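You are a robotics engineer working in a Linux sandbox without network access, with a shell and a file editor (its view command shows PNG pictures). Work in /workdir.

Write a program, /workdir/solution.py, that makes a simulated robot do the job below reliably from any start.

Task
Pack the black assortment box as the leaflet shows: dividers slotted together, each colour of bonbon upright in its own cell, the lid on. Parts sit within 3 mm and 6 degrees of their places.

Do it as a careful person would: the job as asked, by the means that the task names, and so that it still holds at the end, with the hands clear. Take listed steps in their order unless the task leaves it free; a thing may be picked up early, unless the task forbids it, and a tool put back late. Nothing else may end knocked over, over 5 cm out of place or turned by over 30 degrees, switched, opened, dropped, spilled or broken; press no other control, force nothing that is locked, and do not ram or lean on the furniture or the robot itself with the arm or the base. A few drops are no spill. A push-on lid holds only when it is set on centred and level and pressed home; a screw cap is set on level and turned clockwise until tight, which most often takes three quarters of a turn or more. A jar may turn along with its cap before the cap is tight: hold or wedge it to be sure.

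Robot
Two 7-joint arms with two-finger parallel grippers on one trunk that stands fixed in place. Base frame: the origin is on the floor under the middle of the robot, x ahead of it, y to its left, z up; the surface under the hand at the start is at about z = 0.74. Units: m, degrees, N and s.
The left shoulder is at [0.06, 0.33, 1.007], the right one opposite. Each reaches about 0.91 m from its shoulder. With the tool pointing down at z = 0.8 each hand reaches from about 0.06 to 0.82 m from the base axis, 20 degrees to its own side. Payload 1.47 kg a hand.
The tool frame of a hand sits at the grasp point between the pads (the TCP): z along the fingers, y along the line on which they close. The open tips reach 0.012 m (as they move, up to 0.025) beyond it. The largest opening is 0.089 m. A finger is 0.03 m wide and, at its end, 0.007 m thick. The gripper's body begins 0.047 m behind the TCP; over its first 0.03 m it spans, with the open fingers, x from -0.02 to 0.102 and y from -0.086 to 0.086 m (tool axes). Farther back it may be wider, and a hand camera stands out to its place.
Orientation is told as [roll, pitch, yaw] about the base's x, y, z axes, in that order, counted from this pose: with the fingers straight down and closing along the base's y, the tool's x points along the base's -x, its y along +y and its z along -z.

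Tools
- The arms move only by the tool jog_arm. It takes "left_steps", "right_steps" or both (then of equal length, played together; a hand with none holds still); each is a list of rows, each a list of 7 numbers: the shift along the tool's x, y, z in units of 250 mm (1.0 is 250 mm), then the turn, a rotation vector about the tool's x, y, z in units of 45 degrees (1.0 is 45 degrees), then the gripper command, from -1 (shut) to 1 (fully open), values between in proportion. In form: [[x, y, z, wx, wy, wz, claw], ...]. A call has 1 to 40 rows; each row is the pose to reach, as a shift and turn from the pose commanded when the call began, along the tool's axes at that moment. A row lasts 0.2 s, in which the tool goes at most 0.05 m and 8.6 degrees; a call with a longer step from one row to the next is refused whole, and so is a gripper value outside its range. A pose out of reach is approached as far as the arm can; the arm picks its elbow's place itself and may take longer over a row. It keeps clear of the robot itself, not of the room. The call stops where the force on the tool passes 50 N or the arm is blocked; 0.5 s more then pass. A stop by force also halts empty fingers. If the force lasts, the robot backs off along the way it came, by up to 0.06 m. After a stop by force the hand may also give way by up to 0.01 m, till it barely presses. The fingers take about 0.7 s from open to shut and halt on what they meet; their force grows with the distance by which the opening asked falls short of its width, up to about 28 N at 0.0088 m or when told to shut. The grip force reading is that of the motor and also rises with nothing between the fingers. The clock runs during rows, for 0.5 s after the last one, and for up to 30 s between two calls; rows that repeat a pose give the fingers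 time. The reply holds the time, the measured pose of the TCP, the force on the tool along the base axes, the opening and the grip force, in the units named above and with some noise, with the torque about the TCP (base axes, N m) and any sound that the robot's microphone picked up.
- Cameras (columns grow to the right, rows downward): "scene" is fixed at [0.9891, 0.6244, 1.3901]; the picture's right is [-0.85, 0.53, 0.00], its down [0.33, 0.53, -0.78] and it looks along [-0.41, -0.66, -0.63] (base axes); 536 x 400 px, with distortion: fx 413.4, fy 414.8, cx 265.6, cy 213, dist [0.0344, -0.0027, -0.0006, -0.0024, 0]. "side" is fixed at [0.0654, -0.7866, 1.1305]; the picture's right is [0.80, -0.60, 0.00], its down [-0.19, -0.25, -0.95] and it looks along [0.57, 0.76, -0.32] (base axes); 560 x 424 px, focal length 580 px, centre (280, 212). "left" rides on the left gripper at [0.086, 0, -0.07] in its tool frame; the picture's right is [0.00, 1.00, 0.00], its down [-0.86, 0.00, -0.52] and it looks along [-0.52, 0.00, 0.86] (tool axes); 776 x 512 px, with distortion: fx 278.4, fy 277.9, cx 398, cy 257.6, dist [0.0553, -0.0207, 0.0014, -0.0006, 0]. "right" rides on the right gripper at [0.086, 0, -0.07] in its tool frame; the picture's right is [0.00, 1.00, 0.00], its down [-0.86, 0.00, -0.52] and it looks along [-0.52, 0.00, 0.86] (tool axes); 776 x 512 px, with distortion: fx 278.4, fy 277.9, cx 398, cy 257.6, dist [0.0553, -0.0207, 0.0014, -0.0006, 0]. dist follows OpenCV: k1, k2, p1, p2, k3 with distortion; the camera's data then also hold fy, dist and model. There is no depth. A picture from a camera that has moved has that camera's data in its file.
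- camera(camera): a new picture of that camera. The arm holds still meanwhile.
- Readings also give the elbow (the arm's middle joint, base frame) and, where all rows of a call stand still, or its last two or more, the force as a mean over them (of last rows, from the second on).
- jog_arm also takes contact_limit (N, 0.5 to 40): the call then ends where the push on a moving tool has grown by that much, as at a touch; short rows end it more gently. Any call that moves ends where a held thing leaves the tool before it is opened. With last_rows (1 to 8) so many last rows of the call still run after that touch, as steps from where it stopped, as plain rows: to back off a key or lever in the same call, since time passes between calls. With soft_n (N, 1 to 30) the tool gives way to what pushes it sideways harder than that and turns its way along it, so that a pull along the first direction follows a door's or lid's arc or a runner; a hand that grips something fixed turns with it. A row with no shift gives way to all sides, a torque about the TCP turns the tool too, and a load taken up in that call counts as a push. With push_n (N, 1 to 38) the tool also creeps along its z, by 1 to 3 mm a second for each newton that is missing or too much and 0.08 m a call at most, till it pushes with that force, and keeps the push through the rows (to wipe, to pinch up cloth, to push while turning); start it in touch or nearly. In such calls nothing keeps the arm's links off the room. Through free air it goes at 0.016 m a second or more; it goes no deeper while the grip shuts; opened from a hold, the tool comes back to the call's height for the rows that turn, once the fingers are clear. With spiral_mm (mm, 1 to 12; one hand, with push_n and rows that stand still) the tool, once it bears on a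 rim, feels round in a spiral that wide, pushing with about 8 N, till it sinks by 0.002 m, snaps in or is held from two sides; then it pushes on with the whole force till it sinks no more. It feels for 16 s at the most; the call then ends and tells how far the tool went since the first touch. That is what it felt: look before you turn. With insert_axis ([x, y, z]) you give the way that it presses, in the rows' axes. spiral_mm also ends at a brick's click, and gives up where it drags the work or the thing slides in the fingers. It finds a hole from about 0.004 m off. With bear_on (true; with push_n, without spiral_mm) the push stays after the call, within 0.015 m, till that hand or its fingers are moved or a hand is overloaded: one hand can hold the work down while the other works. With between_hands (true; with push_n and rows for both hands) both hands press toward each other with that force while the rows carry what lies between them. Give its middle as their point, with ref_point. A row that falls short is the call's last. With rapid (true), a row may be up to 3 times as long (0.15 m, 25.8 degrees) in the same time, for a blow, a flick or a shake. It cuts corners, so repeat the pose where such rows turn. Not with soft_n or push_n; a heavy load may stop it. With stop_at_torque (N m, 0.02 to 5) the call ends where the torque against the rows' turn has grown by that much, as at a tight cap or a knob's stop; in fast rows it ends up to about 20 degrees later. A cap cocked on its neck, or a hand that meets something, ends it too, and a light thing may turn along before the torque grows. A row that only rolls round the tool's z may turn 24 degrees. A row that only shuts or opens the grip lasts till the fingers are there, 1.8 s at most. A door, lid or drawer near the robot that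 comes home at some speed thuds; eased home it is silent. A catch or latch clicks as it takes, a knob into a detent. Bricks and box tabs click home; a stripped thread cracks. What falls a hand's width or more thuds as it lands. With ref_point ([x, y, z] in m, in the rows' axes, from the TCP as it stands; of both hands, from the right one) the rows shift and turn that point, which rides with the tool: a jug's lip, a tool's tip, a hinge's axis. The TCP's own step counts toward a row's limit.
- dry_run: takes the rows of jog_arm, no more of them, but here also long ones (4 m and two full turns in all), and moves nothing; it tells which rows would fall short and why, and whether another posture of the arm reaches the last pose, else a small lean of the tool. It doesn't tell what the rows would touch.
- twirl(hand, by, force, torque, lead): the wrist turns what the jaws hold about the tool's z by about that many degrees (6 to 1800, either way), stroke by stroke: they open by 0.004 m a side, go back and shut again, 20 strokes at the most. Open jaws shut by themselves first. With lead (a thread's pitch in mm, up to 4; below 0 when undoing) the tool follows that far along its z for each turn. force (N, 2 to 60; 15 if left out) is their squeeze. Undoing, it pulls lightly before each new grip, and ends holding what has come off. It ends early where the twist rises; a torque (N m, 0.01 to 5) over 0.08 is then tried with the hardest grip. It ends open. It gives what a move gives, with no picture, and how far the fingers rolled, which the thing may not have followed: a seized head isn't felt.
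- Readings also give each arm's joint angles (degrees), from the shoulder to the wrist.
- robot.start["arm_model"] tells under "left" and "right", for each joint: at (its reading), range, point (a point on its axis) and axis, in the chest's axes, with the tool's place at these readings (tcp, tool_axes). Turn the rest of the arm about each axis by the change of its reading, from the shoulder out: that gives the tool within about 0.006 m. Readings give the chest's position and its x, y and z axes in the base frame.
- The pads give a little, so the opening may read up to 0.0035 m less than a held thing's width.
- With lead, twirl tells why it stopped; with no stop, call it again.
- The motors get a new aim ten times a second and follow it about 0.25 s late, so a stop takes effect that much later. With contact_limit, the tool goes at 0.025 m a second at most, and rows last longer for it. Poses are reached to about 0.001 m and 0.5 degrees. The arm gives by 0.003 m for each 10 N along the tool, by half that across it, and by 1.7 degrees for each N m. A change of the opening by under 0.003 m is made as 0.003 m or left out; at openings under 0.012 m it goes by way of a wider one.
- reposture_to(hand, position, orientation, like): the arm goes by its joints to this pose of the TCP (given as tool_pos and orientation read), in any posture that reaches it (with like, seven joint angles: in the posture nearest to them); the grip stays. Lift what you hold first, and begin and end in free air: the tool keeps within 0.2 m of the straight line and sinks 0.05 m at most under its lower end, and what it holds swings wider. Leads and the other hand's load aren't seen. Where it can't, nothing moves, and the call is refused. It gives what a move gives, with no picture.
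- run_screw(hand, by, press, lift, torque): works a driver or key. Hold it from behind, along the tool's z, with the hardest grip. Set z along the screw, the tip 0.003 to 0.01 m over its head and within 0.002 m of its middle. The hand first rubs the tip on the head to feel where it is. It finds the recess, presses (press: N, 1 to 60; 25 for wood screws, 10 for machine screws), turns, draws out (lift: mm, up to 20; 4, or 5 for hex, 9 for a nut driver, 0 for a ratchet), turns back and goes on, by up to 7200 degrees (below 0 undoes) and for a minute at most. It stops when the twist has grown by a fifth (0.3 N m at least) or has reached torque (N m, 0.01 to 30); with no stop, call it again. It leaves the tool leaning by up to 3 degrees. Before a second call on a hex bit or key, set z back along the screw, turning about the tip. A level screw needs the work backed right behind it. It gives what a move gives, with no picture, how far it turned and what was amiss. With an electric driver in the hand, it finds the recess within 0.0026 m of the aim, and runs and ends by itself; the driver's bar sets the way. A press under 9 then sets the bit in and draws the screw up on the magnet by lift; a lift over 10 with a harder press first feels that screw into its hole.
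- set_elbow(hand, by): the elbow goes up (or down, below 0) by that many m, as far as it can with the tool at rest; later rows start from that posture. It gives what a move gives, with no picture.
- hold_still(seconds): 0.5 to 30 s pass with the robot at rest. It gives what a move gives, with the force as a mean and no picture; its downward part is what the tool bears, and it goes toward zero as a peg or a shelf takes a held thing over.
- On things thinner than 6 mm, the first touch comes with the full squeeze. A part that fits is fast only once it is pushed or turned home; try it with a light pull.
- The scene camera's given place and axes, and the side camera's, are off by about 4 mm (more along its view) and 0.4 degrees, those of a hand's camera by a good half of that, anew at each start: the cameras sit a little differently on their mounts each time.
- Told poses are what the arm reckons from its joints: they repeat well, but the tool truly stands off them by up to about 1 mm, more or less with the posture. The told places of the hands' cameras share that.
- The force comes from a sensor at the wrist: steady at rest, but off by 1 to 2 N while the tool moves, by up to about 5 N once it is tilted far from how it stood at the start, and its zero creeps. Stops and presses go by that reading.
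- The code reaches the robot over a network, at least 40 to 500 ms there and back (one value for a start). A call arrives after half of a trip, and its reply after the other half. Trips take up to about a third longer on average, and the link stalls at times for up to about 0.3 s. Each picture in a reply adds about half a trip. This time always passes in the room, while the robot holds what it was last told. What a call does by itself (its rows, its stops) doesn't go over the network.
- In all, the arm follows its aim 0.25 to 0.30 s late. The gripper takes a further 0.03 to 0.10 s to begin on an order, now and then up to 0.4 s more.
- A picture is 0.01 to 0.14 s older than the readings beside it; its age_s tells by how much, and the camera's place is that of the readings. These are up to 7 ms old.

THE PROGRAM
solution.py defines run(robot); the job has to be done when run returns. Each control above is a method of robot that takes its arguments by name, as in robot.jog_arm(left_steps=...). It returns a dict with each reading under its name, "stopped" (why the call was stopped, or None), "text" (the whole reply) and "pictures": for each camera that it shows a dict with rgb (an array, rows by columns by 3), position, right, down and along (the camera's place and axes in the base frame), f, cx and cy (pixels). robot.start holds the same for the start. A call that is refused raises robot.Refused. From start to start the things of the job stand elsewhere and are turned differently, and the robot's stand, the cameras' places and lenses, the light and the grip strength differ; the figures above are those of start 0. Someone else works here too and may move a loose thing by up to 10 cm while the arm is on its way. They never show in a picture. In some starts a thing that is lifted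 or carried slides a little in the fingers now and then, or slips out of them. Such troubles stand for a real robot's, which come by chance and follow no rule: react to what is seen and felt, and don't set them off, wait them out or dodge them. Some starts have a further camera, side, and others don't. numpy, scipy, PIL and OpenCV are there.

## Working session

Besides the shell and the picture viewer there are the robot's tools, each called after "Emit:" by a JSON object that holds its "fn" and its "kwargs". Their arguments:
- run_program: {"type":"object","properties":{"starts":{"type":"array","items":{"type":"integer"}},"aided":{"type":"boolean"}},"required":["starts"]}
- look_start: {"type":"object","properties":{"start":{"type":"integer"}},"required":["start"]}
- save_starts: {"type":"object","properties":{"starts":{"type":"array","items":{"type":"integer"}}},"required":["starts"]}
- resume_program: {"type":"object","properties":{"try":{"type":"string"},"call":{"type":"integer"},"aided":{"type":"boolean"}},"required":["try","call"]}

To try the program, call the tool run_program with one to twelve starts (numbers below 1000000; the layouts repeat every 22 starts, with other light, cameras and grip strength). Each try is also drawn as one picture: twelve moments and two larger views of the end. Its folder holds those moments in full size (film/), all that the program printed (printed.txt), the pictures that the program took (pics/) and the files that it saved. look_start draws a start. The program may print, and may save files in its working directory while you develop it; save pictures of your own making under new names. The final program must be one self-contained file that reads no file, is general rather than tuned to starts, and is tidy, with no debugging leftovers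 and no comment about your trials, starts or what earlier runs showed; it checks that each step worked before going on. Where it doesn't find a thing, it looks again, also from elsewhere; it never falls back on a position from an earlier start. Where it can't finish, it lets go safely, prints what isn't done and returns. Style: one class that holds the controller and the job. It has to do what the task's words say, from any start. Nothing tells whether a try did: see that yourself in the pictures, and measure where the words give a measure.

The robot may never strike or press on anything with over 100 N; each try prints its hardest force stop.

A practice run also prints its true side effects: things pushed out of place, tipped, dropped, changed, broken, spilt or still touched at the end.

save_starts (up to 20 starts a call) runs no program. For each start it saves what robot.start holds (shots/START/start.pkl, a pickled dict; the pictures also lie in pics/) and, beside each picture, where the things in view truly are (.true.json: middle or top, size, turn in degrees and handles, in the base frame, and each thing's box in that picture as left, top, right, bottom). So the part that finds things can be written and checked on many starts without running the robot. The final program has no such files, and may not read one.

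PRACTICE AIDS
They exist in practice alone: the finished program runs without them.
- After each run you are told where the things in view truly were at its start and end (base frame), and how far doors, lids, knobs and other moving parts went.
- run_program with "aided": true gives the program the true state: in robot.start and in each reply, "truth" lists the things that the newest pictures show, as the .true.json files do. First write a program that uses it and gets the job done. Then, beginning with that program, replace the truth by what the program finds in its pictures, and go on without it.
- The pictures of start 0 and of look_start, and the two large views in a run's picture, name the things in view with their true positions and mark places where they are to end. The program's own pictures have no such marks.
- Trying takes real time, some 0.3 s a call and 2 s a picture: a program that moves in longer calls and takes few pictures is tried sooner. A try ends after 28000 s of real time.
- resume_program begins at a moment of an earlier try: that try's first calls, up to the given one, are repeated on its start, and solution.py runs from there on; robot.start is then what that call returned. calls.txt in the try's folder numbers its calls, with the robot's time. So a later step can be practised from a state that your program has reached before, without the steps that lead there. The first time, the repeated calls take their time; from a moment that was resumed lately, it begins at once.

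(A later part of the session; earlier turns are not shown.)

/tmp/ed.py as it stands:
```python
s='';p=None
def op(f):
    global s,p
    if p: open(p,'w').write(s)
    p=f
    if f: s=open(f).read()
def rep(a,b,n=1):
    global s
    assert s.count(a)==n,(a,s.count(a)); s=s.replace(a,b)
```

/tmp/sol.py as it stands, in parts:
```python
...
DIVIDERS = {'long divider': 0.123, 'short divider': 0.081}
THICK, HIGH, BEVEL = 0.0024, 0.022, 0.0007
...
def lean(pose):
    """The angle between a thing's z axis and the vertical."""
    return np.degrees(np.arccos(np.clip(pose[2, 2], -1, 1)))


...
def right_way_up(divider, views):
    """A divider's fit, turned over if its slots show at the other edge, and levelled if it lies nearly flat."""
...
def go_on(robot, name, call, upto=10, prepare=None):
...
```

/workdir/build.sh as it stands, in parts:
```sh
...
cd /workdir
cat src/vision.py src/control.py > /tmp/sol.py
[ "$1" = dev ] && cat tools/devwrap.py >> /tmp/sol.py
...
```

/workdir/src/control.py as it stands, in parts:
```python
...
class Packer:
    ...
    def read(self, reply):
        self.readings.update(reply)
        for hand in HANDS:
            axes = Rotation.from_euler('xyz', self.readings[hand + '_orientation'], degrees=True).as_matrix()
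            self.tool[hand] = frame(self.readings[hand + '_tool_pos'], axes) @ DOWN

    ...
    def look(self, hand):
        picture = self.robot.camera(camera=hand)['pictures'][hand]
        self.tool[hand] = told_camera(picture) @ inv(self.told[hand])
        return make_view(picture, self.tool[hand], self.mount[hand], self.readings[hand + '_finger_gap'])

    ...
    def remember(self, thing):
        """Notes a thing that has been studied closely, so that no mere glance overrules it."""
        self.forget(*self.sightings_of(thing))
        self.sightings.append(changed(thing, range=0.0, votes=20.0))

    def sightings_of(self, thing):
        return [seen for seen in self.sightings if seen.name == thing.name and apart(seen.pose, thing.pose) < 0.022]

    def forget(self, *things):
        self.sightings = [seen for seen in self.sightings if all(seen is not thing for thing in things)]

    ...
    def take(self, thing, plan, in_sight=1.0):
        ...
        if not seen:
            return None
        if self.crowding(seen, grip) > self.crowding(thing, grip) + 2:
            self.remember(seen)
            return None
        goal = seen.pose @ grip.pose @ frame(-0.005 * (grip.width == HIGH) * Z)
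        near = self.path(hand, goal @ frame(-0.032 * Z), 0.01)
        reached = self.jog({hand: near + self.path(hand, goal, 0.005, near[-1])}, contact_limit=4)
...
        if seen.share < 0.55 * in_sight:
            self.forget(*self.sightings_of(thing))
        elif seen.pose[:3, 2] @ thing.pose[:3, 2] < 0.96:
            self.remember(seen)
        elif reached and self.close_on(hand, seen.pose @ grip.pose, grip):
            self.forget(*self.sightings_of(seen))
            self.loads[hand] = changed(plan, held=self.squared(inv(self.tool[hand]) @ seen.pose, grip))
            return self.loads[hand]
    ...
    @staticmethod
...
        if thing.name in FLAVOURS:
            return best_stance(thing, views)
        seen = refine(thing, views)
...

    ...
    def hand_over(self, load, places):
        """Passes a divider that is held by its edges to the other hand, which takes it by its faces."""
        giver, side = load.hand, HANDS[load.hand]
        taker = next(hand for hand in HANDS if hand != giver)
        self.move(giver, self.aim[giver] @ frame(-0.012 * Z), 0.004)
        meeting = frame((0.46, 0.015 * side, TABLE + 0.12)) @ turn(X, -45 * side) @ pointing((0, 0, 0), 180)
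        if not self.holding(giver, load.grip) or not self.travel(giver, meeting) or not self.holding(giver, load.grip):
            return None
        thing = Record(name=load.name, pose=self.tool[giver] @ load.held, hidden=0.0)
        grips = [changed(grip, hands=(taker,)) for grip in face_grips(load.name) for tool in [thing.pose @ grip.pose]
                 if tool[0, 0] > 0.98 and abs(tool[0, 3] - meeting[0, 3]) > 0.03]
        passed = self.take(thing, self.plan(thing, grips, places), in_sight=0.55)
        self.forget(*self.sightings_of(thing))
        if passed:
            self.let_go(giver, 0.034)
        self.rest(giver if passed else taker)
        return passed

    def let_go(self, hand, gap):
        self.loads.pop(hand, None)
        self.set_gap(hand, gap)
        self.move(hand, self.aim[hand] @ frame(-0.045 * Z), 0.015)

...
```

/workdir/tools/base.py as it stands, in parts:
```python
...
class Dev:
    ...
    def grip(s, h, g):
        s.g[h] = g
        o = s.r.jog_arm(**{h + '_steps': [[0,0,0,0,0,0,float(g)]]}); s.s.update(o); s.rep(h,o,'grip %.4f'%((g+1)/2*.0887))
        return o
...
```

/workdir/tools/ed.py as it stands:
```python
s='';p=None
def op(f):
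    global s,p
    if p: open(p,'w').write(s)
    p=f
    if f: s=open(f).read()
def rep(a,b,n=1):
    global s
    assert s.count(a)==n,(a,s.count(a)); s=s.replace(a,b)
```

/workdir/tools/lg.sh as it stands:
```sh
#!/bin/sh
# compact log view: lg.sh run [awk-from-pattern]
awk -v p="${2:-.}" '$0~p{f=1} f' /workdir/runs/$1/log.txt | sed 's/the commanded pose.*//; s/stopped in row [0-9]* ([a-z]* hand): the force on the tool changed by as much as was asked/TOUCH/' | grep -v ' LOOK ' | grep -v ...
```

Emit:
{"fn": "resume_program", "kwargs": {"try": "013_start10", "call": 101, "aided": true}}

```text
start 10: the program ran to its end; ended at 692 s after 185 calls; force stops 0; side effects: none; picture: runs/020_start10/film.png
truly, at the start (base frame, m): long divider middle [0.577, 0.128, 0.755], turned -77.0 degrees; short divider middle [0.499, 0.11, 0.755], turned -77.0 degrees; short divider middle [0.538, 0.119, 0.755], turned -77.0 degrees; lemon bonbon middle [0.714, -0.261, 0.753], turned -68.0 degrees; espresso bonbon middle [0.455, -0.119, 0.753], turned 135.0 degrees; cherry bonbon middle [0.701, -0.189, 0.753], turned -68.0 degrees; apricot bonbon middle [0.673, -0.326, 0.753], turned 118.0 degrees; coconut bonbon middle [0.624, -0.561, 0.753], turned 118.0 degrees; lime bonbon middle [0.698, -0.456, 0.753], turned -131.0 degrees; clear gift lid middle [0.704, 0.206, 0.766], turned -112.0 degrees; rose bonbon middle [0.552, -0.308, 0.761], turned -90.0 degrees; marble slab middle [0.583, -0.335, 0.744], turned -90.0 degrees; blueberry bonbon middle [0.614, -0.362, 0.761], turned -90.0 degrees; divider holder middle [0.538, 0.119, 0.746], turned -77.0 degrees; assortment box middle [0.603, -0.09, 0.751], turned -90.0 degrees; leaflet middle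 [0.858, -0.219, 0.873], turned -89.0 degrees
truly, at the end (base frame, m): long divider middle [0.407, 0.039, 0.741], turned -30.0 degrees; short divider middle [0.568, -0.001, 0.746], turned -143.0 degrees; short divider middle [0.544, 0.103, 0.763], turned -85.0 degrees; lemon bonbon middle [0.699, -0.243, 0.753], turned -99.0 degrees; espresso bonbon middle [0.455, -0.119, 0.753], turned 135.0 degrees; cherry bonbon middle [0.691, -0.173, 0.753], turned -125.0 degrees; apricot bonbon middle [0.67, -0.374, 0.753], turned 113.0 degrees; coconut bonbon middle [0.615, -0.361, 0.786], turned 77.0 degrees; lime bonbon middle [0.682, -0.302, 0.754], turned -77.0 degrees; clear gift lid middle [0.69, 0.176, 0.766], turned -138.0 degrees; divider holder middle [0.538, 0.119, 0.746], turned -76.0 degrees; assortment box middle [0.603, -0.09, 0.751], turned -90.0 degrees; rose bonbon middle [0.552, -0.308, 0.761], turned -90.0 degrees; marble slab middle [0.583, -0.335, 0.744], turned -90.0 degrees; blueberry bonbon middle [0.614, -0.362, 0.761], turned -90.0 degrees
e 1370, in traced
    r = f(s, *a, **k)
  File "solution.py", line 1270, in put
    load = self.fetch(name, [seat @ turn(Z, yaw) for yaw in yaws])
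  File "solution.py", line 1044, in fetch
    raise RuntimeError(f'the {name} could not be gripped')
RuntimeError: the long divider could not be gripped
```

```bash
cd /workdir && tools/lg.sh 020_start10 | sed 's/go_on.//' | grep -E 'PLAN|!!|== PUT|fallen|stance|study|is_seated l|is_seated s|CELL|set_gap' | grep -v let_go | cut -c1-170 | head -120
```

```text
== PUT long divider at call 3
5 !! REPOSTURE left [23.7, -33.0, -38.9, 138.0, -21.4, 70.1, -3.0] None
   FIT fallen long divider [582.1 99.1 752.9] y104.1 l90.0 d[0.0 0.0 0.0][0.0 0.0 -0.0] 0.96/186 TRUE [593 102 753] y-76 t90
   PLAN long divider [582 99 753] lean 90 right yaw 104 tilt -0 cost 0.62 crowd 0.60 room 0.124 twist -111 spare 0.059
   FIT study long divider [582.2 99.3 752.7] y104.1 l89.9 d[-0.0 0.1 -0.0][0.2 0.0 0.3] 0.97/139 TRUE [593 102 753] y-76 t90
23 t278 take/close_on/set_gap r [605.3 53.6 777.5] e[-0.1 0.0 0.4]0.0 F[-0.3 -0.3 0.2] g22.0/17.8 q[64 -49 90]
   !! hand_over
   PLAN long divider [410 -6 836] lean 45 left yaw -180 tilt -1 cost -0.28 crowd 0.00 room 0.305 twist 19 spare 0.345
   FIT study long divider [410.0 -5.1 835.9] y-179.9 l44.1 d[-0.3 -0.0 -0.0][-0.0 0.5 -0.0] 0.63/91 TRUE [410 2 844] y0 t46
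   !! take failed long divider
   !! start_afresh long divider right
   !! set_down
   !! search long divider
40 !! REPOSTURE right [23.7, -32.8, -39.0, 137.9, -21.1, 70.1, -3.0] None
   FIT fallen long divider [461.9 -29.0 740.6] y118.9 l90.0 d[0.0 0.0 0.0][0.0 0.0 0.0] 0.96/119 TRUE [472 -23 741] y-61 t90
   PLAN long divider [410 10 852] lean 136 left yaw 180 tilt -0 cost -0.15 crowd 0.00 room 0.336 twist 49 spare 0.101
   !! take failed long divider
   PLAN long divider [462 -29 741] lean 90 right yaw 119 tilt 1 cost 0.44 crowd 0.67 room 0.216 twist -93 spare 0.216
   FIT study long divider [461.6 -27.8 739.8] y118.7 l89.1 d[0.2 -0.2 0.6][-0.7 -0.0 -0.1] 0.94/135 TRUE [472 -23 741] y-61 t90
52 t358 take/close_on/set_gap r [495.3 -66.2 765.3] e[-0.1 -0.1 0.4]0.0 F[-0.3 0.3 -0.4] g22.0/17.0 q[41 -10 87]
   !! hand_over
   PLAN long divider [410 -5 835] lean 45 left yaw 180 tilt -0 cost -0.28 crowd 0.00 room 0.305 twist 18 spare 0.344
   FIT study long divider [411.5 -5.5 835.9] y179.7 l45.6 d[0.0 0.3 0.2][-0.1 0.6 -0.1] 0.72/104 TRUE [411 2 843] y0 t45
   !! take failed long divider
   !! start_afresh long divider right
   !! set_down
   !! search long divider
   FIT fallen long divider [402.1 31.5 740.4] y148.9 l90.0 d[0.0 0.0 0.0][0.0 0.0 0.0] 0.95/123 TRUE [408 40 741] y-31 t90
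   PLAN long divider [412 10 851] lean 134 left yaw 179 tilt -0 cost -0.16 crowd 0.00 room 0.336 twist 49 spare 0.106
   !! take failed long divider
   PLAN long divider [402 32 740] lean 90 right yaw 149 tilt 0 cost 0.58 crowd 0.80 room 0.229 twist -73 spare 0.204
   FIT study long divider [400.9 31.5 739.9] y149.0 l89.9 d[0.2 -0.3 0.6][-0.3 0.0 0.0] 0.90/130 TRUE [408 40 741] y-31 t90
79 t428 take/close_on/set_gap r [449.0 16.0 765.4] e[0.1 0.3 0.4]0.2 F[-0.3 -0.2 0.3] g22.0/17.1 q[44 -2 72]
   !! hand_over
   PLAN long divider [411 -6 834] lean 45 left yaw -179 tilt -0 cost -0.28 crowd 0.00 room 0.305 twist 19 spare 0.345
   FIT study long divider [412.2 -6.6 834.7] y-179.2 l45.3 d[-0.5 -0.3 0.1][0.3 0.6 -0.1] 0.74/107 TRUE [412 1 843] y1 t45
   !! take failed long divider
   !! start_afresh long divider right
   !! set_down
   !! search long divider
   FIT fallen long divider [401.2 30.0 740.8] y150.6 l90.0 d[0.0 0.0 0.0][0.0 -0.0 -0.0] 0.96/128 TRUE [407 39 741] y-29 t90
   PLAN long divider [412 9 850] lean 135 left yaw -179 tilt -0 cost -0.15 crowd 0.00 room 0.336 twist 50 spare 0.101
   !! take failed long divider
   PLAN long divider [401 30 741] lean 90 right yaw 151 tilt 0 cost 0.51 crowd 0.73 room 0.229 twist -71 spare 0.204
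   FIT study long divider [399.7 30.2 739.6] y150.6 l89.9 d[0.1 -0.1 0.4][-0.1 -0.0 0.0] 0.91/131 TRUE [407 39 741] y-29 t90
106 t496 take/close_on/set_gap r [448.1 14.9 765.3] e[0.1 0.0 0.3]0.1 F[-0.1 0.2 -0.2] g22.0/18.1 q[42 0 72]
   !! hand_over
   PLAN long divider [411 -5 834] lean 45 left yaw -179 tilt -0 cost -0.28 crowd 0.00 room 0.305 twist 18 spare 0.345
   FIT study long divider [412.9 -5.5 835.7] y-179.5 l45.4 d[0.1 0.1 0.1][0.1 0.5 -0.1] 0.72/104 TRUE [413 2 843] y0 t45
   !! take failed long divider
   !! start_afresh long divider right
   !! set_down
   !! search long divider
   FIT fallen long divider [401.8 30.0 741.0] y150.3 l90.0 d[0.0 0.0 0.0][-0.0 0.0 0.0] 0.94/125 TRUE [407 39 741] y-30 t90
   PLAN long divider [413 10 851] lean 135 left yaw -180 tilt -0 cost -0.15 crowd 0.00 room 0.332 twist 49 spare 0.102
   !! take failed long divider
   PLAN long divider [402 30 741] lean 90 right yaw 150 tilt 0 cost 0.41 crowd 0.64 room 0.229 twist -71 spare 0.204
   FIT study long divider [400.2 30.1 739.9] y150.3 l90.0 d[0.1 -0.0 0.4][-0.6 -0.0 -0.1] 0.94/136 TRUE [407 39 741] y-30 t90
138 t571 take/close_on/set_gap r [449.5 15.4 765.4] e[0.3 0.3 0.5]0.2 F[0.1 -1.0 2.2] g22.0/17.2 q[38 3 74]
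   !! hand_over
   PLAN long divider [410 -5 834] lean 45 left yaw 180 tilt 0 cost -0.28 crowd 0.00 room 0.305 twist 18 spare 0.347
   FIT study long divider [411.7 -5.8 834.9] y-179.5 l45.3 d[-0.0 -0.2 0.2][0.5 0.3 -0.1] 0.72/104 TRUE [411 2 843] y0 t45
   !! take failed long divider
   !! start_afresh long divider right
   !! set_down
   !! search long divider
   FIT fallen long divider [401.5 30.0 740.5] y150.2 l90.0 d[0.0 0.0 0.0][0.0 0.0 0.0] 0.96/128 TRUE [407 39 741] y-30 t90
   PLAN long divider [412 10 850] lean 135 left yaw -179 tilt 0 cost -0.16 crowd 0.00 room 0.336 twist 50 spare 0.103
   !! take failed long divider
   PLAN long divider [401 30 741] lean 90 right yaw 150 tilt 0 cost 0.56 crowd 0.78 room 0.229 twist -71 spare 0.204
   FIT study long divider [400.3 30.0 739.6] y150.3 l89.7 d[0.3 -0.1 0.6][-0.3 -0.0 0.1] 0.88/127 TRUE [407 39 741] y-30 t90
165 t640 take/close_on/set_gap r [448.9 15.5 765.4] e[-0.2 0.2 0.5]0.1 F[0.3 0.0 0.0] g22.0/17.9 q[37 5 74]
   !! hand_over
   PLAN long divider [411 -5 834] lean 45 left yaw -179 tilt -0 cost -0.28 crowd 0.00 room 0.305 twist 19 spare 0.345
   FIT study long divider [412.3 -6.3 835.3] y-179.7 l46.1 d[-0.1 0.4 0.2][-0.1 0.5 -0.0] 0.74/106 TRUE [412 2 843] y0 t45
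   !! take failed long divider
   !! start_afresh long divider right
   !! set_down
   !! search long divider
   FIT fallen long divider [401.5 30.0 740.2] y150.1 l90.0 d[0.0 0.0 0.0][-0.0 -0.0 -0.0] 0.95/127 TRUE [407 39 741] y-30 t90
   PLAN long divider [412 10 851] lean 134 left yaw 180 tilt -0 cost -0.16 crowd 0.00 room 0.336 twist 49 spare 0.105
   !! take failed long divider
!! Traceback (most recent call last):
```

```bash
cd /workdir && python - <<'E'
exec(open('tools/ed.py').read())
op('src/control.py')
rep("seen = self.study(seen, [view, self.look(hand)])","seen = self.study(seen, [view, self.look(hand)], grip)")
rep("def study(thing, views):","def study(thing, views, grip):")
rep("return right_way_up(seen, views) if thing.name in DIVIDERS and lean(thing.pose) > 42 else seen","return right_way_up(seen, views) if grip.width == HIGH else seen")
rep('''        if passed:
            self.let_go(giver, 0.034)
''','''        self.forget(*self.sightings_of(thing))
        if passed:
            self.let_go(giver, 0.034)
''')
op(None)
E
./build.sh dev /tmp/x.py; cat /tmp/x.py; cat > tools/ev.sh <<'E'
#!/bin/sh
# notable lines of a run
/workdir/tools/lg.sh $1 "${2:-.}" | sed 's/go_on.//' | grep -E 'PLAN|!!|== PUT|fallen|stance|FIT study|FIT is_seated|CELL|close_on/set_gap' | cut -c1-165
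E
chmod +x tools/ev.sh
```

```text
1402 solution.py
def run(robot): go_on(robot, '013_start10', 0, 10)
```

Emit:
{"fn": "resume_program", "kwargs": {"try": "013_start10", "call": 101, "aided": true}}

```text
start 10: the program ran to its end; ended at 661 s after 198 calls; force stops 0; side effects: none; picture: runs/021_start10/film.png
truly, at the start (base frame, m): long divider middle [0.577, 0.128, 0.755], turned -77.0 degrees; short divider middle [0.499, 0.11, 0.755], turned -77.0 degrees; short divider middle [0.538, 0.119, 0.755], turned -77.0 degrees; lemon bonbon middle [0.714, -0.261, 0.753], turned -68.0 degrees; espresso bonbon middle [0.455, -0.119, 0.753], turned 135.0 degrees; cherry bonbon middle [0.701, -0.189, 0.753], turned -68.0 degrees; apricot bonbon middle [0.673, -0.326, 0.753], turned 118.0 degrees; coconut bonbon middle [0.624, -0.561, 0.753], turned 118.0 degrees; lime bonbon middle [0.698, -0.456, 0.753], turned -131.0 degrees; clear gift lid middle [0.704, 0.206, 0.766], turned -112.0 degrees; rose bonbon middle [0.552, -0.308, 0.761], turned -90.0 degrees; marble slab middle [0.583, -0.335, 0.744], turned -90.0 degrees; blueberry bonbon middle [0.614, -0.362, 0.761], turned -90.0 degrees; divider holder middle [0.538, 0.119, 0.746], turned -77.0 degrees; assortment box middle [0.603, -0.09, 0.751], turned -90.0 degrees; leaflet middle [0.858, -0.219, 0.873], turned -89.0 degrees
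truly, at the end (base frame, m): long divider middle [0.604, -0.091, 0.757], turned -90.0 degrees; short divider middle [0.604, -0.112, 0.757], turned 180.0 degrees; short divider middle [0.604, -0.07, 0.757], turned -180.0 degrees; lemon bonbon middle [0.699, -0.243, 0.753], turned -99.0 degrees; espresso bonbon middle [0.455, -0.119, 0.753], turned 135.0 degrees; cherry bonbon middle [0.626, -0.049, 0.759], turned -148.0 degrees; apricot bonbon middle [0.67, -0.374, 0.753], turned 113.0 degrees; coconut bonbon middle [0.615, -0.361, 0.786], turned 77.0 degrees; lime bonbon middle [0.682, -0.302, 0.754], turned -77.0 degrees; clear gift lid middle [0.69, 0.176, 0.766], turned -138.0 degrees; blueberry bonbon middle [0.614, -0.362, 0.761], turned -90.0 degrees; marble slab middle [0.583, -0.335, 0.744], turned -90.0 degrees; rose bonbon middle [0.552, -0.308, 0.761], turned -90.0 degrees; leaflet middle [0.858, -0.219, 0.873], turned -89.0 degrees; assortment box middle [0.604, -0.091, 0.751], turned -90.0 degrees; divider holder middle [0.538, 0.119, 0.746], turned -76.0 degrees
py", line 1371, in traced
    r = f(s, *a, **k)
  File "solution.py", line 1271, in put
    load = self.fetch(name, [seat @ turn(Z, yaw) for yaw in yaws])
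  File "solution.py", line 1044, in fetch
    raise RuntimeError(f'the {name} could not be gripped')
RuntimeError: the lime could not be gripped
```

```bash
cd /workdir; ls; cat build.sh; wc -l src/*.py; tools/ev.sh 021_start10 'PUT lime' | head -60
```

```text
build.sh
pics
runs
shots
solution.py
src
start0
tools
view
#!/bin/sh
# ./build.sh dev|final
cd /workdir
cat src/vision.py src/control.py > /tmp/sol.py
[ "$1" = dev ] && cat tools/devwrap.py >> /tmp/sol.py
[ -n "$2" ] && cat "$2" >> /tmp/sol.py
python -m py_compile /tmp/sol.py && cp /tmp/sol.py solution.py && wc -l solution.py
  716 src/control.py
  585 src/vision.py
 1301 total
== PUT lime at call 142
   PLAN lime [682 -301 756] lean 0 right yaw 120 tilt 8 cost 0.04 crowd 0.16 room 0.040 twist -66 spare 0.118
   FIT stance lime [682.6 -302.7 755.1] y-172.0 l97.6 d[0.4 -0.7 0.3][-10.4 97.2 10.1] 0.76/84 TRUE [682 -302 754] y-77 t98
   !! take failed lime
   PLAN lime [683 -303 755] lean 98 right yaw -167 tilt -14 cost 66.17 crowd 0.03 room -0.004 twist 10 spare 0.035
   !! search lime
   PLAN lime [682 -302 754] lean 0 right yaw 120 tilt 8 cost 0.05 crowd 0.17 room 0.040 twist -66 spare 0.118
   FIT stance lime [682.2 -302.5 753.8] y-172.8 l96.6 d[0.0 0.3 -1.2][-10.3 96.2 10.2] 0.80/88 TRUE [682 -302 754] y-77 t98
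   !! take failed lime
   PLAN lime [682 -303 754] lean 97 right yaw -167 tilt -14 cost 66.30 crowd 0.19 room -0.004 twist 10 spare 0.035
   !! search lime
   PLAN lime [682 -302 753] lean 0 right yaw 120 tilt 8 cost 0.05 crowd 0.17 room 0.040 twist -66 spare 0.119
   FIT stance lime [682.7 -302.9 755.2] y-171.7 l97.3 d[0.2 -0.0 -0.1][-10.4 96.9 10.1] 0.76/84 TRUE [682 -302 754] y-77 t98
   !! take failed lime
   PLAN lime [683 -303 755] lean 97 right yaw -167 tilt -14 cost 66.27 crowd 0.11 room -0.004 twist 10 spare 0.035
   !! search lime
   PLAN lime [682 -302 754] lean 0 right yaw 120 tilt 8 cost 0.05 crowd 0.17 room 0.040 twist -66 spare 0.118
   FIT stance lime [681.8 -302.1 753.5] y-172.6 l98.2 d[-0.5 0.8 -2.1][-10.9 97.8 10.8] 0.79/87 TRUE [682 -302 754] y-77 t98
   !! take failed lime
   PLAN lime [682 -302 754] lean 98 right yaw -166 tilt -14 cost 66.39 crowd 0.34 room -0.004 twist 10 spare 0.036
   !! search lime
   PLAN lime [682 -302 754] lean 0 right yaw 120 tilt 8 cost 0.05 crowd 0.17 room 0.040 twist -66 spare 0.119
   FIT stance lime [682.4 -302.5 754.4] y-172.5 l97.3 d[0.1 0.1 -0.7][-10.5 96.9 10.4] 0.77/85 TRUE [682 -302 754] y-77 t98
   !! take failed lime
   PLAN lime [682 -303 754] lean 97 right yaw -167 tilt -14 cost 66.32 crowd 0.20 room -0.004 twist 10 spare 0.035
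   !! search lime
   PLAN lime [682 -302 753] lean 0 right yaw 120 tilt 8 cost 0.05 crowd 0.17 room 0.040 twist -66 spare 0.119
   FIT stance lime [682.8 -302.8 755.3] y-171.9 l97.3 d[0.1 0.0 0.2][-10.5 96.9 10.2] 0.82/90 TRUE [682 -302 754] y-77 t98
   !! take failed lime
   PLAN lime [683 -303 755] lean 97 right yaw -167 tilt -14 cost 66.28 crowd 0.12 room -0.004 twist 10 spare 0.035
!! Traceback (most recent call last):
```

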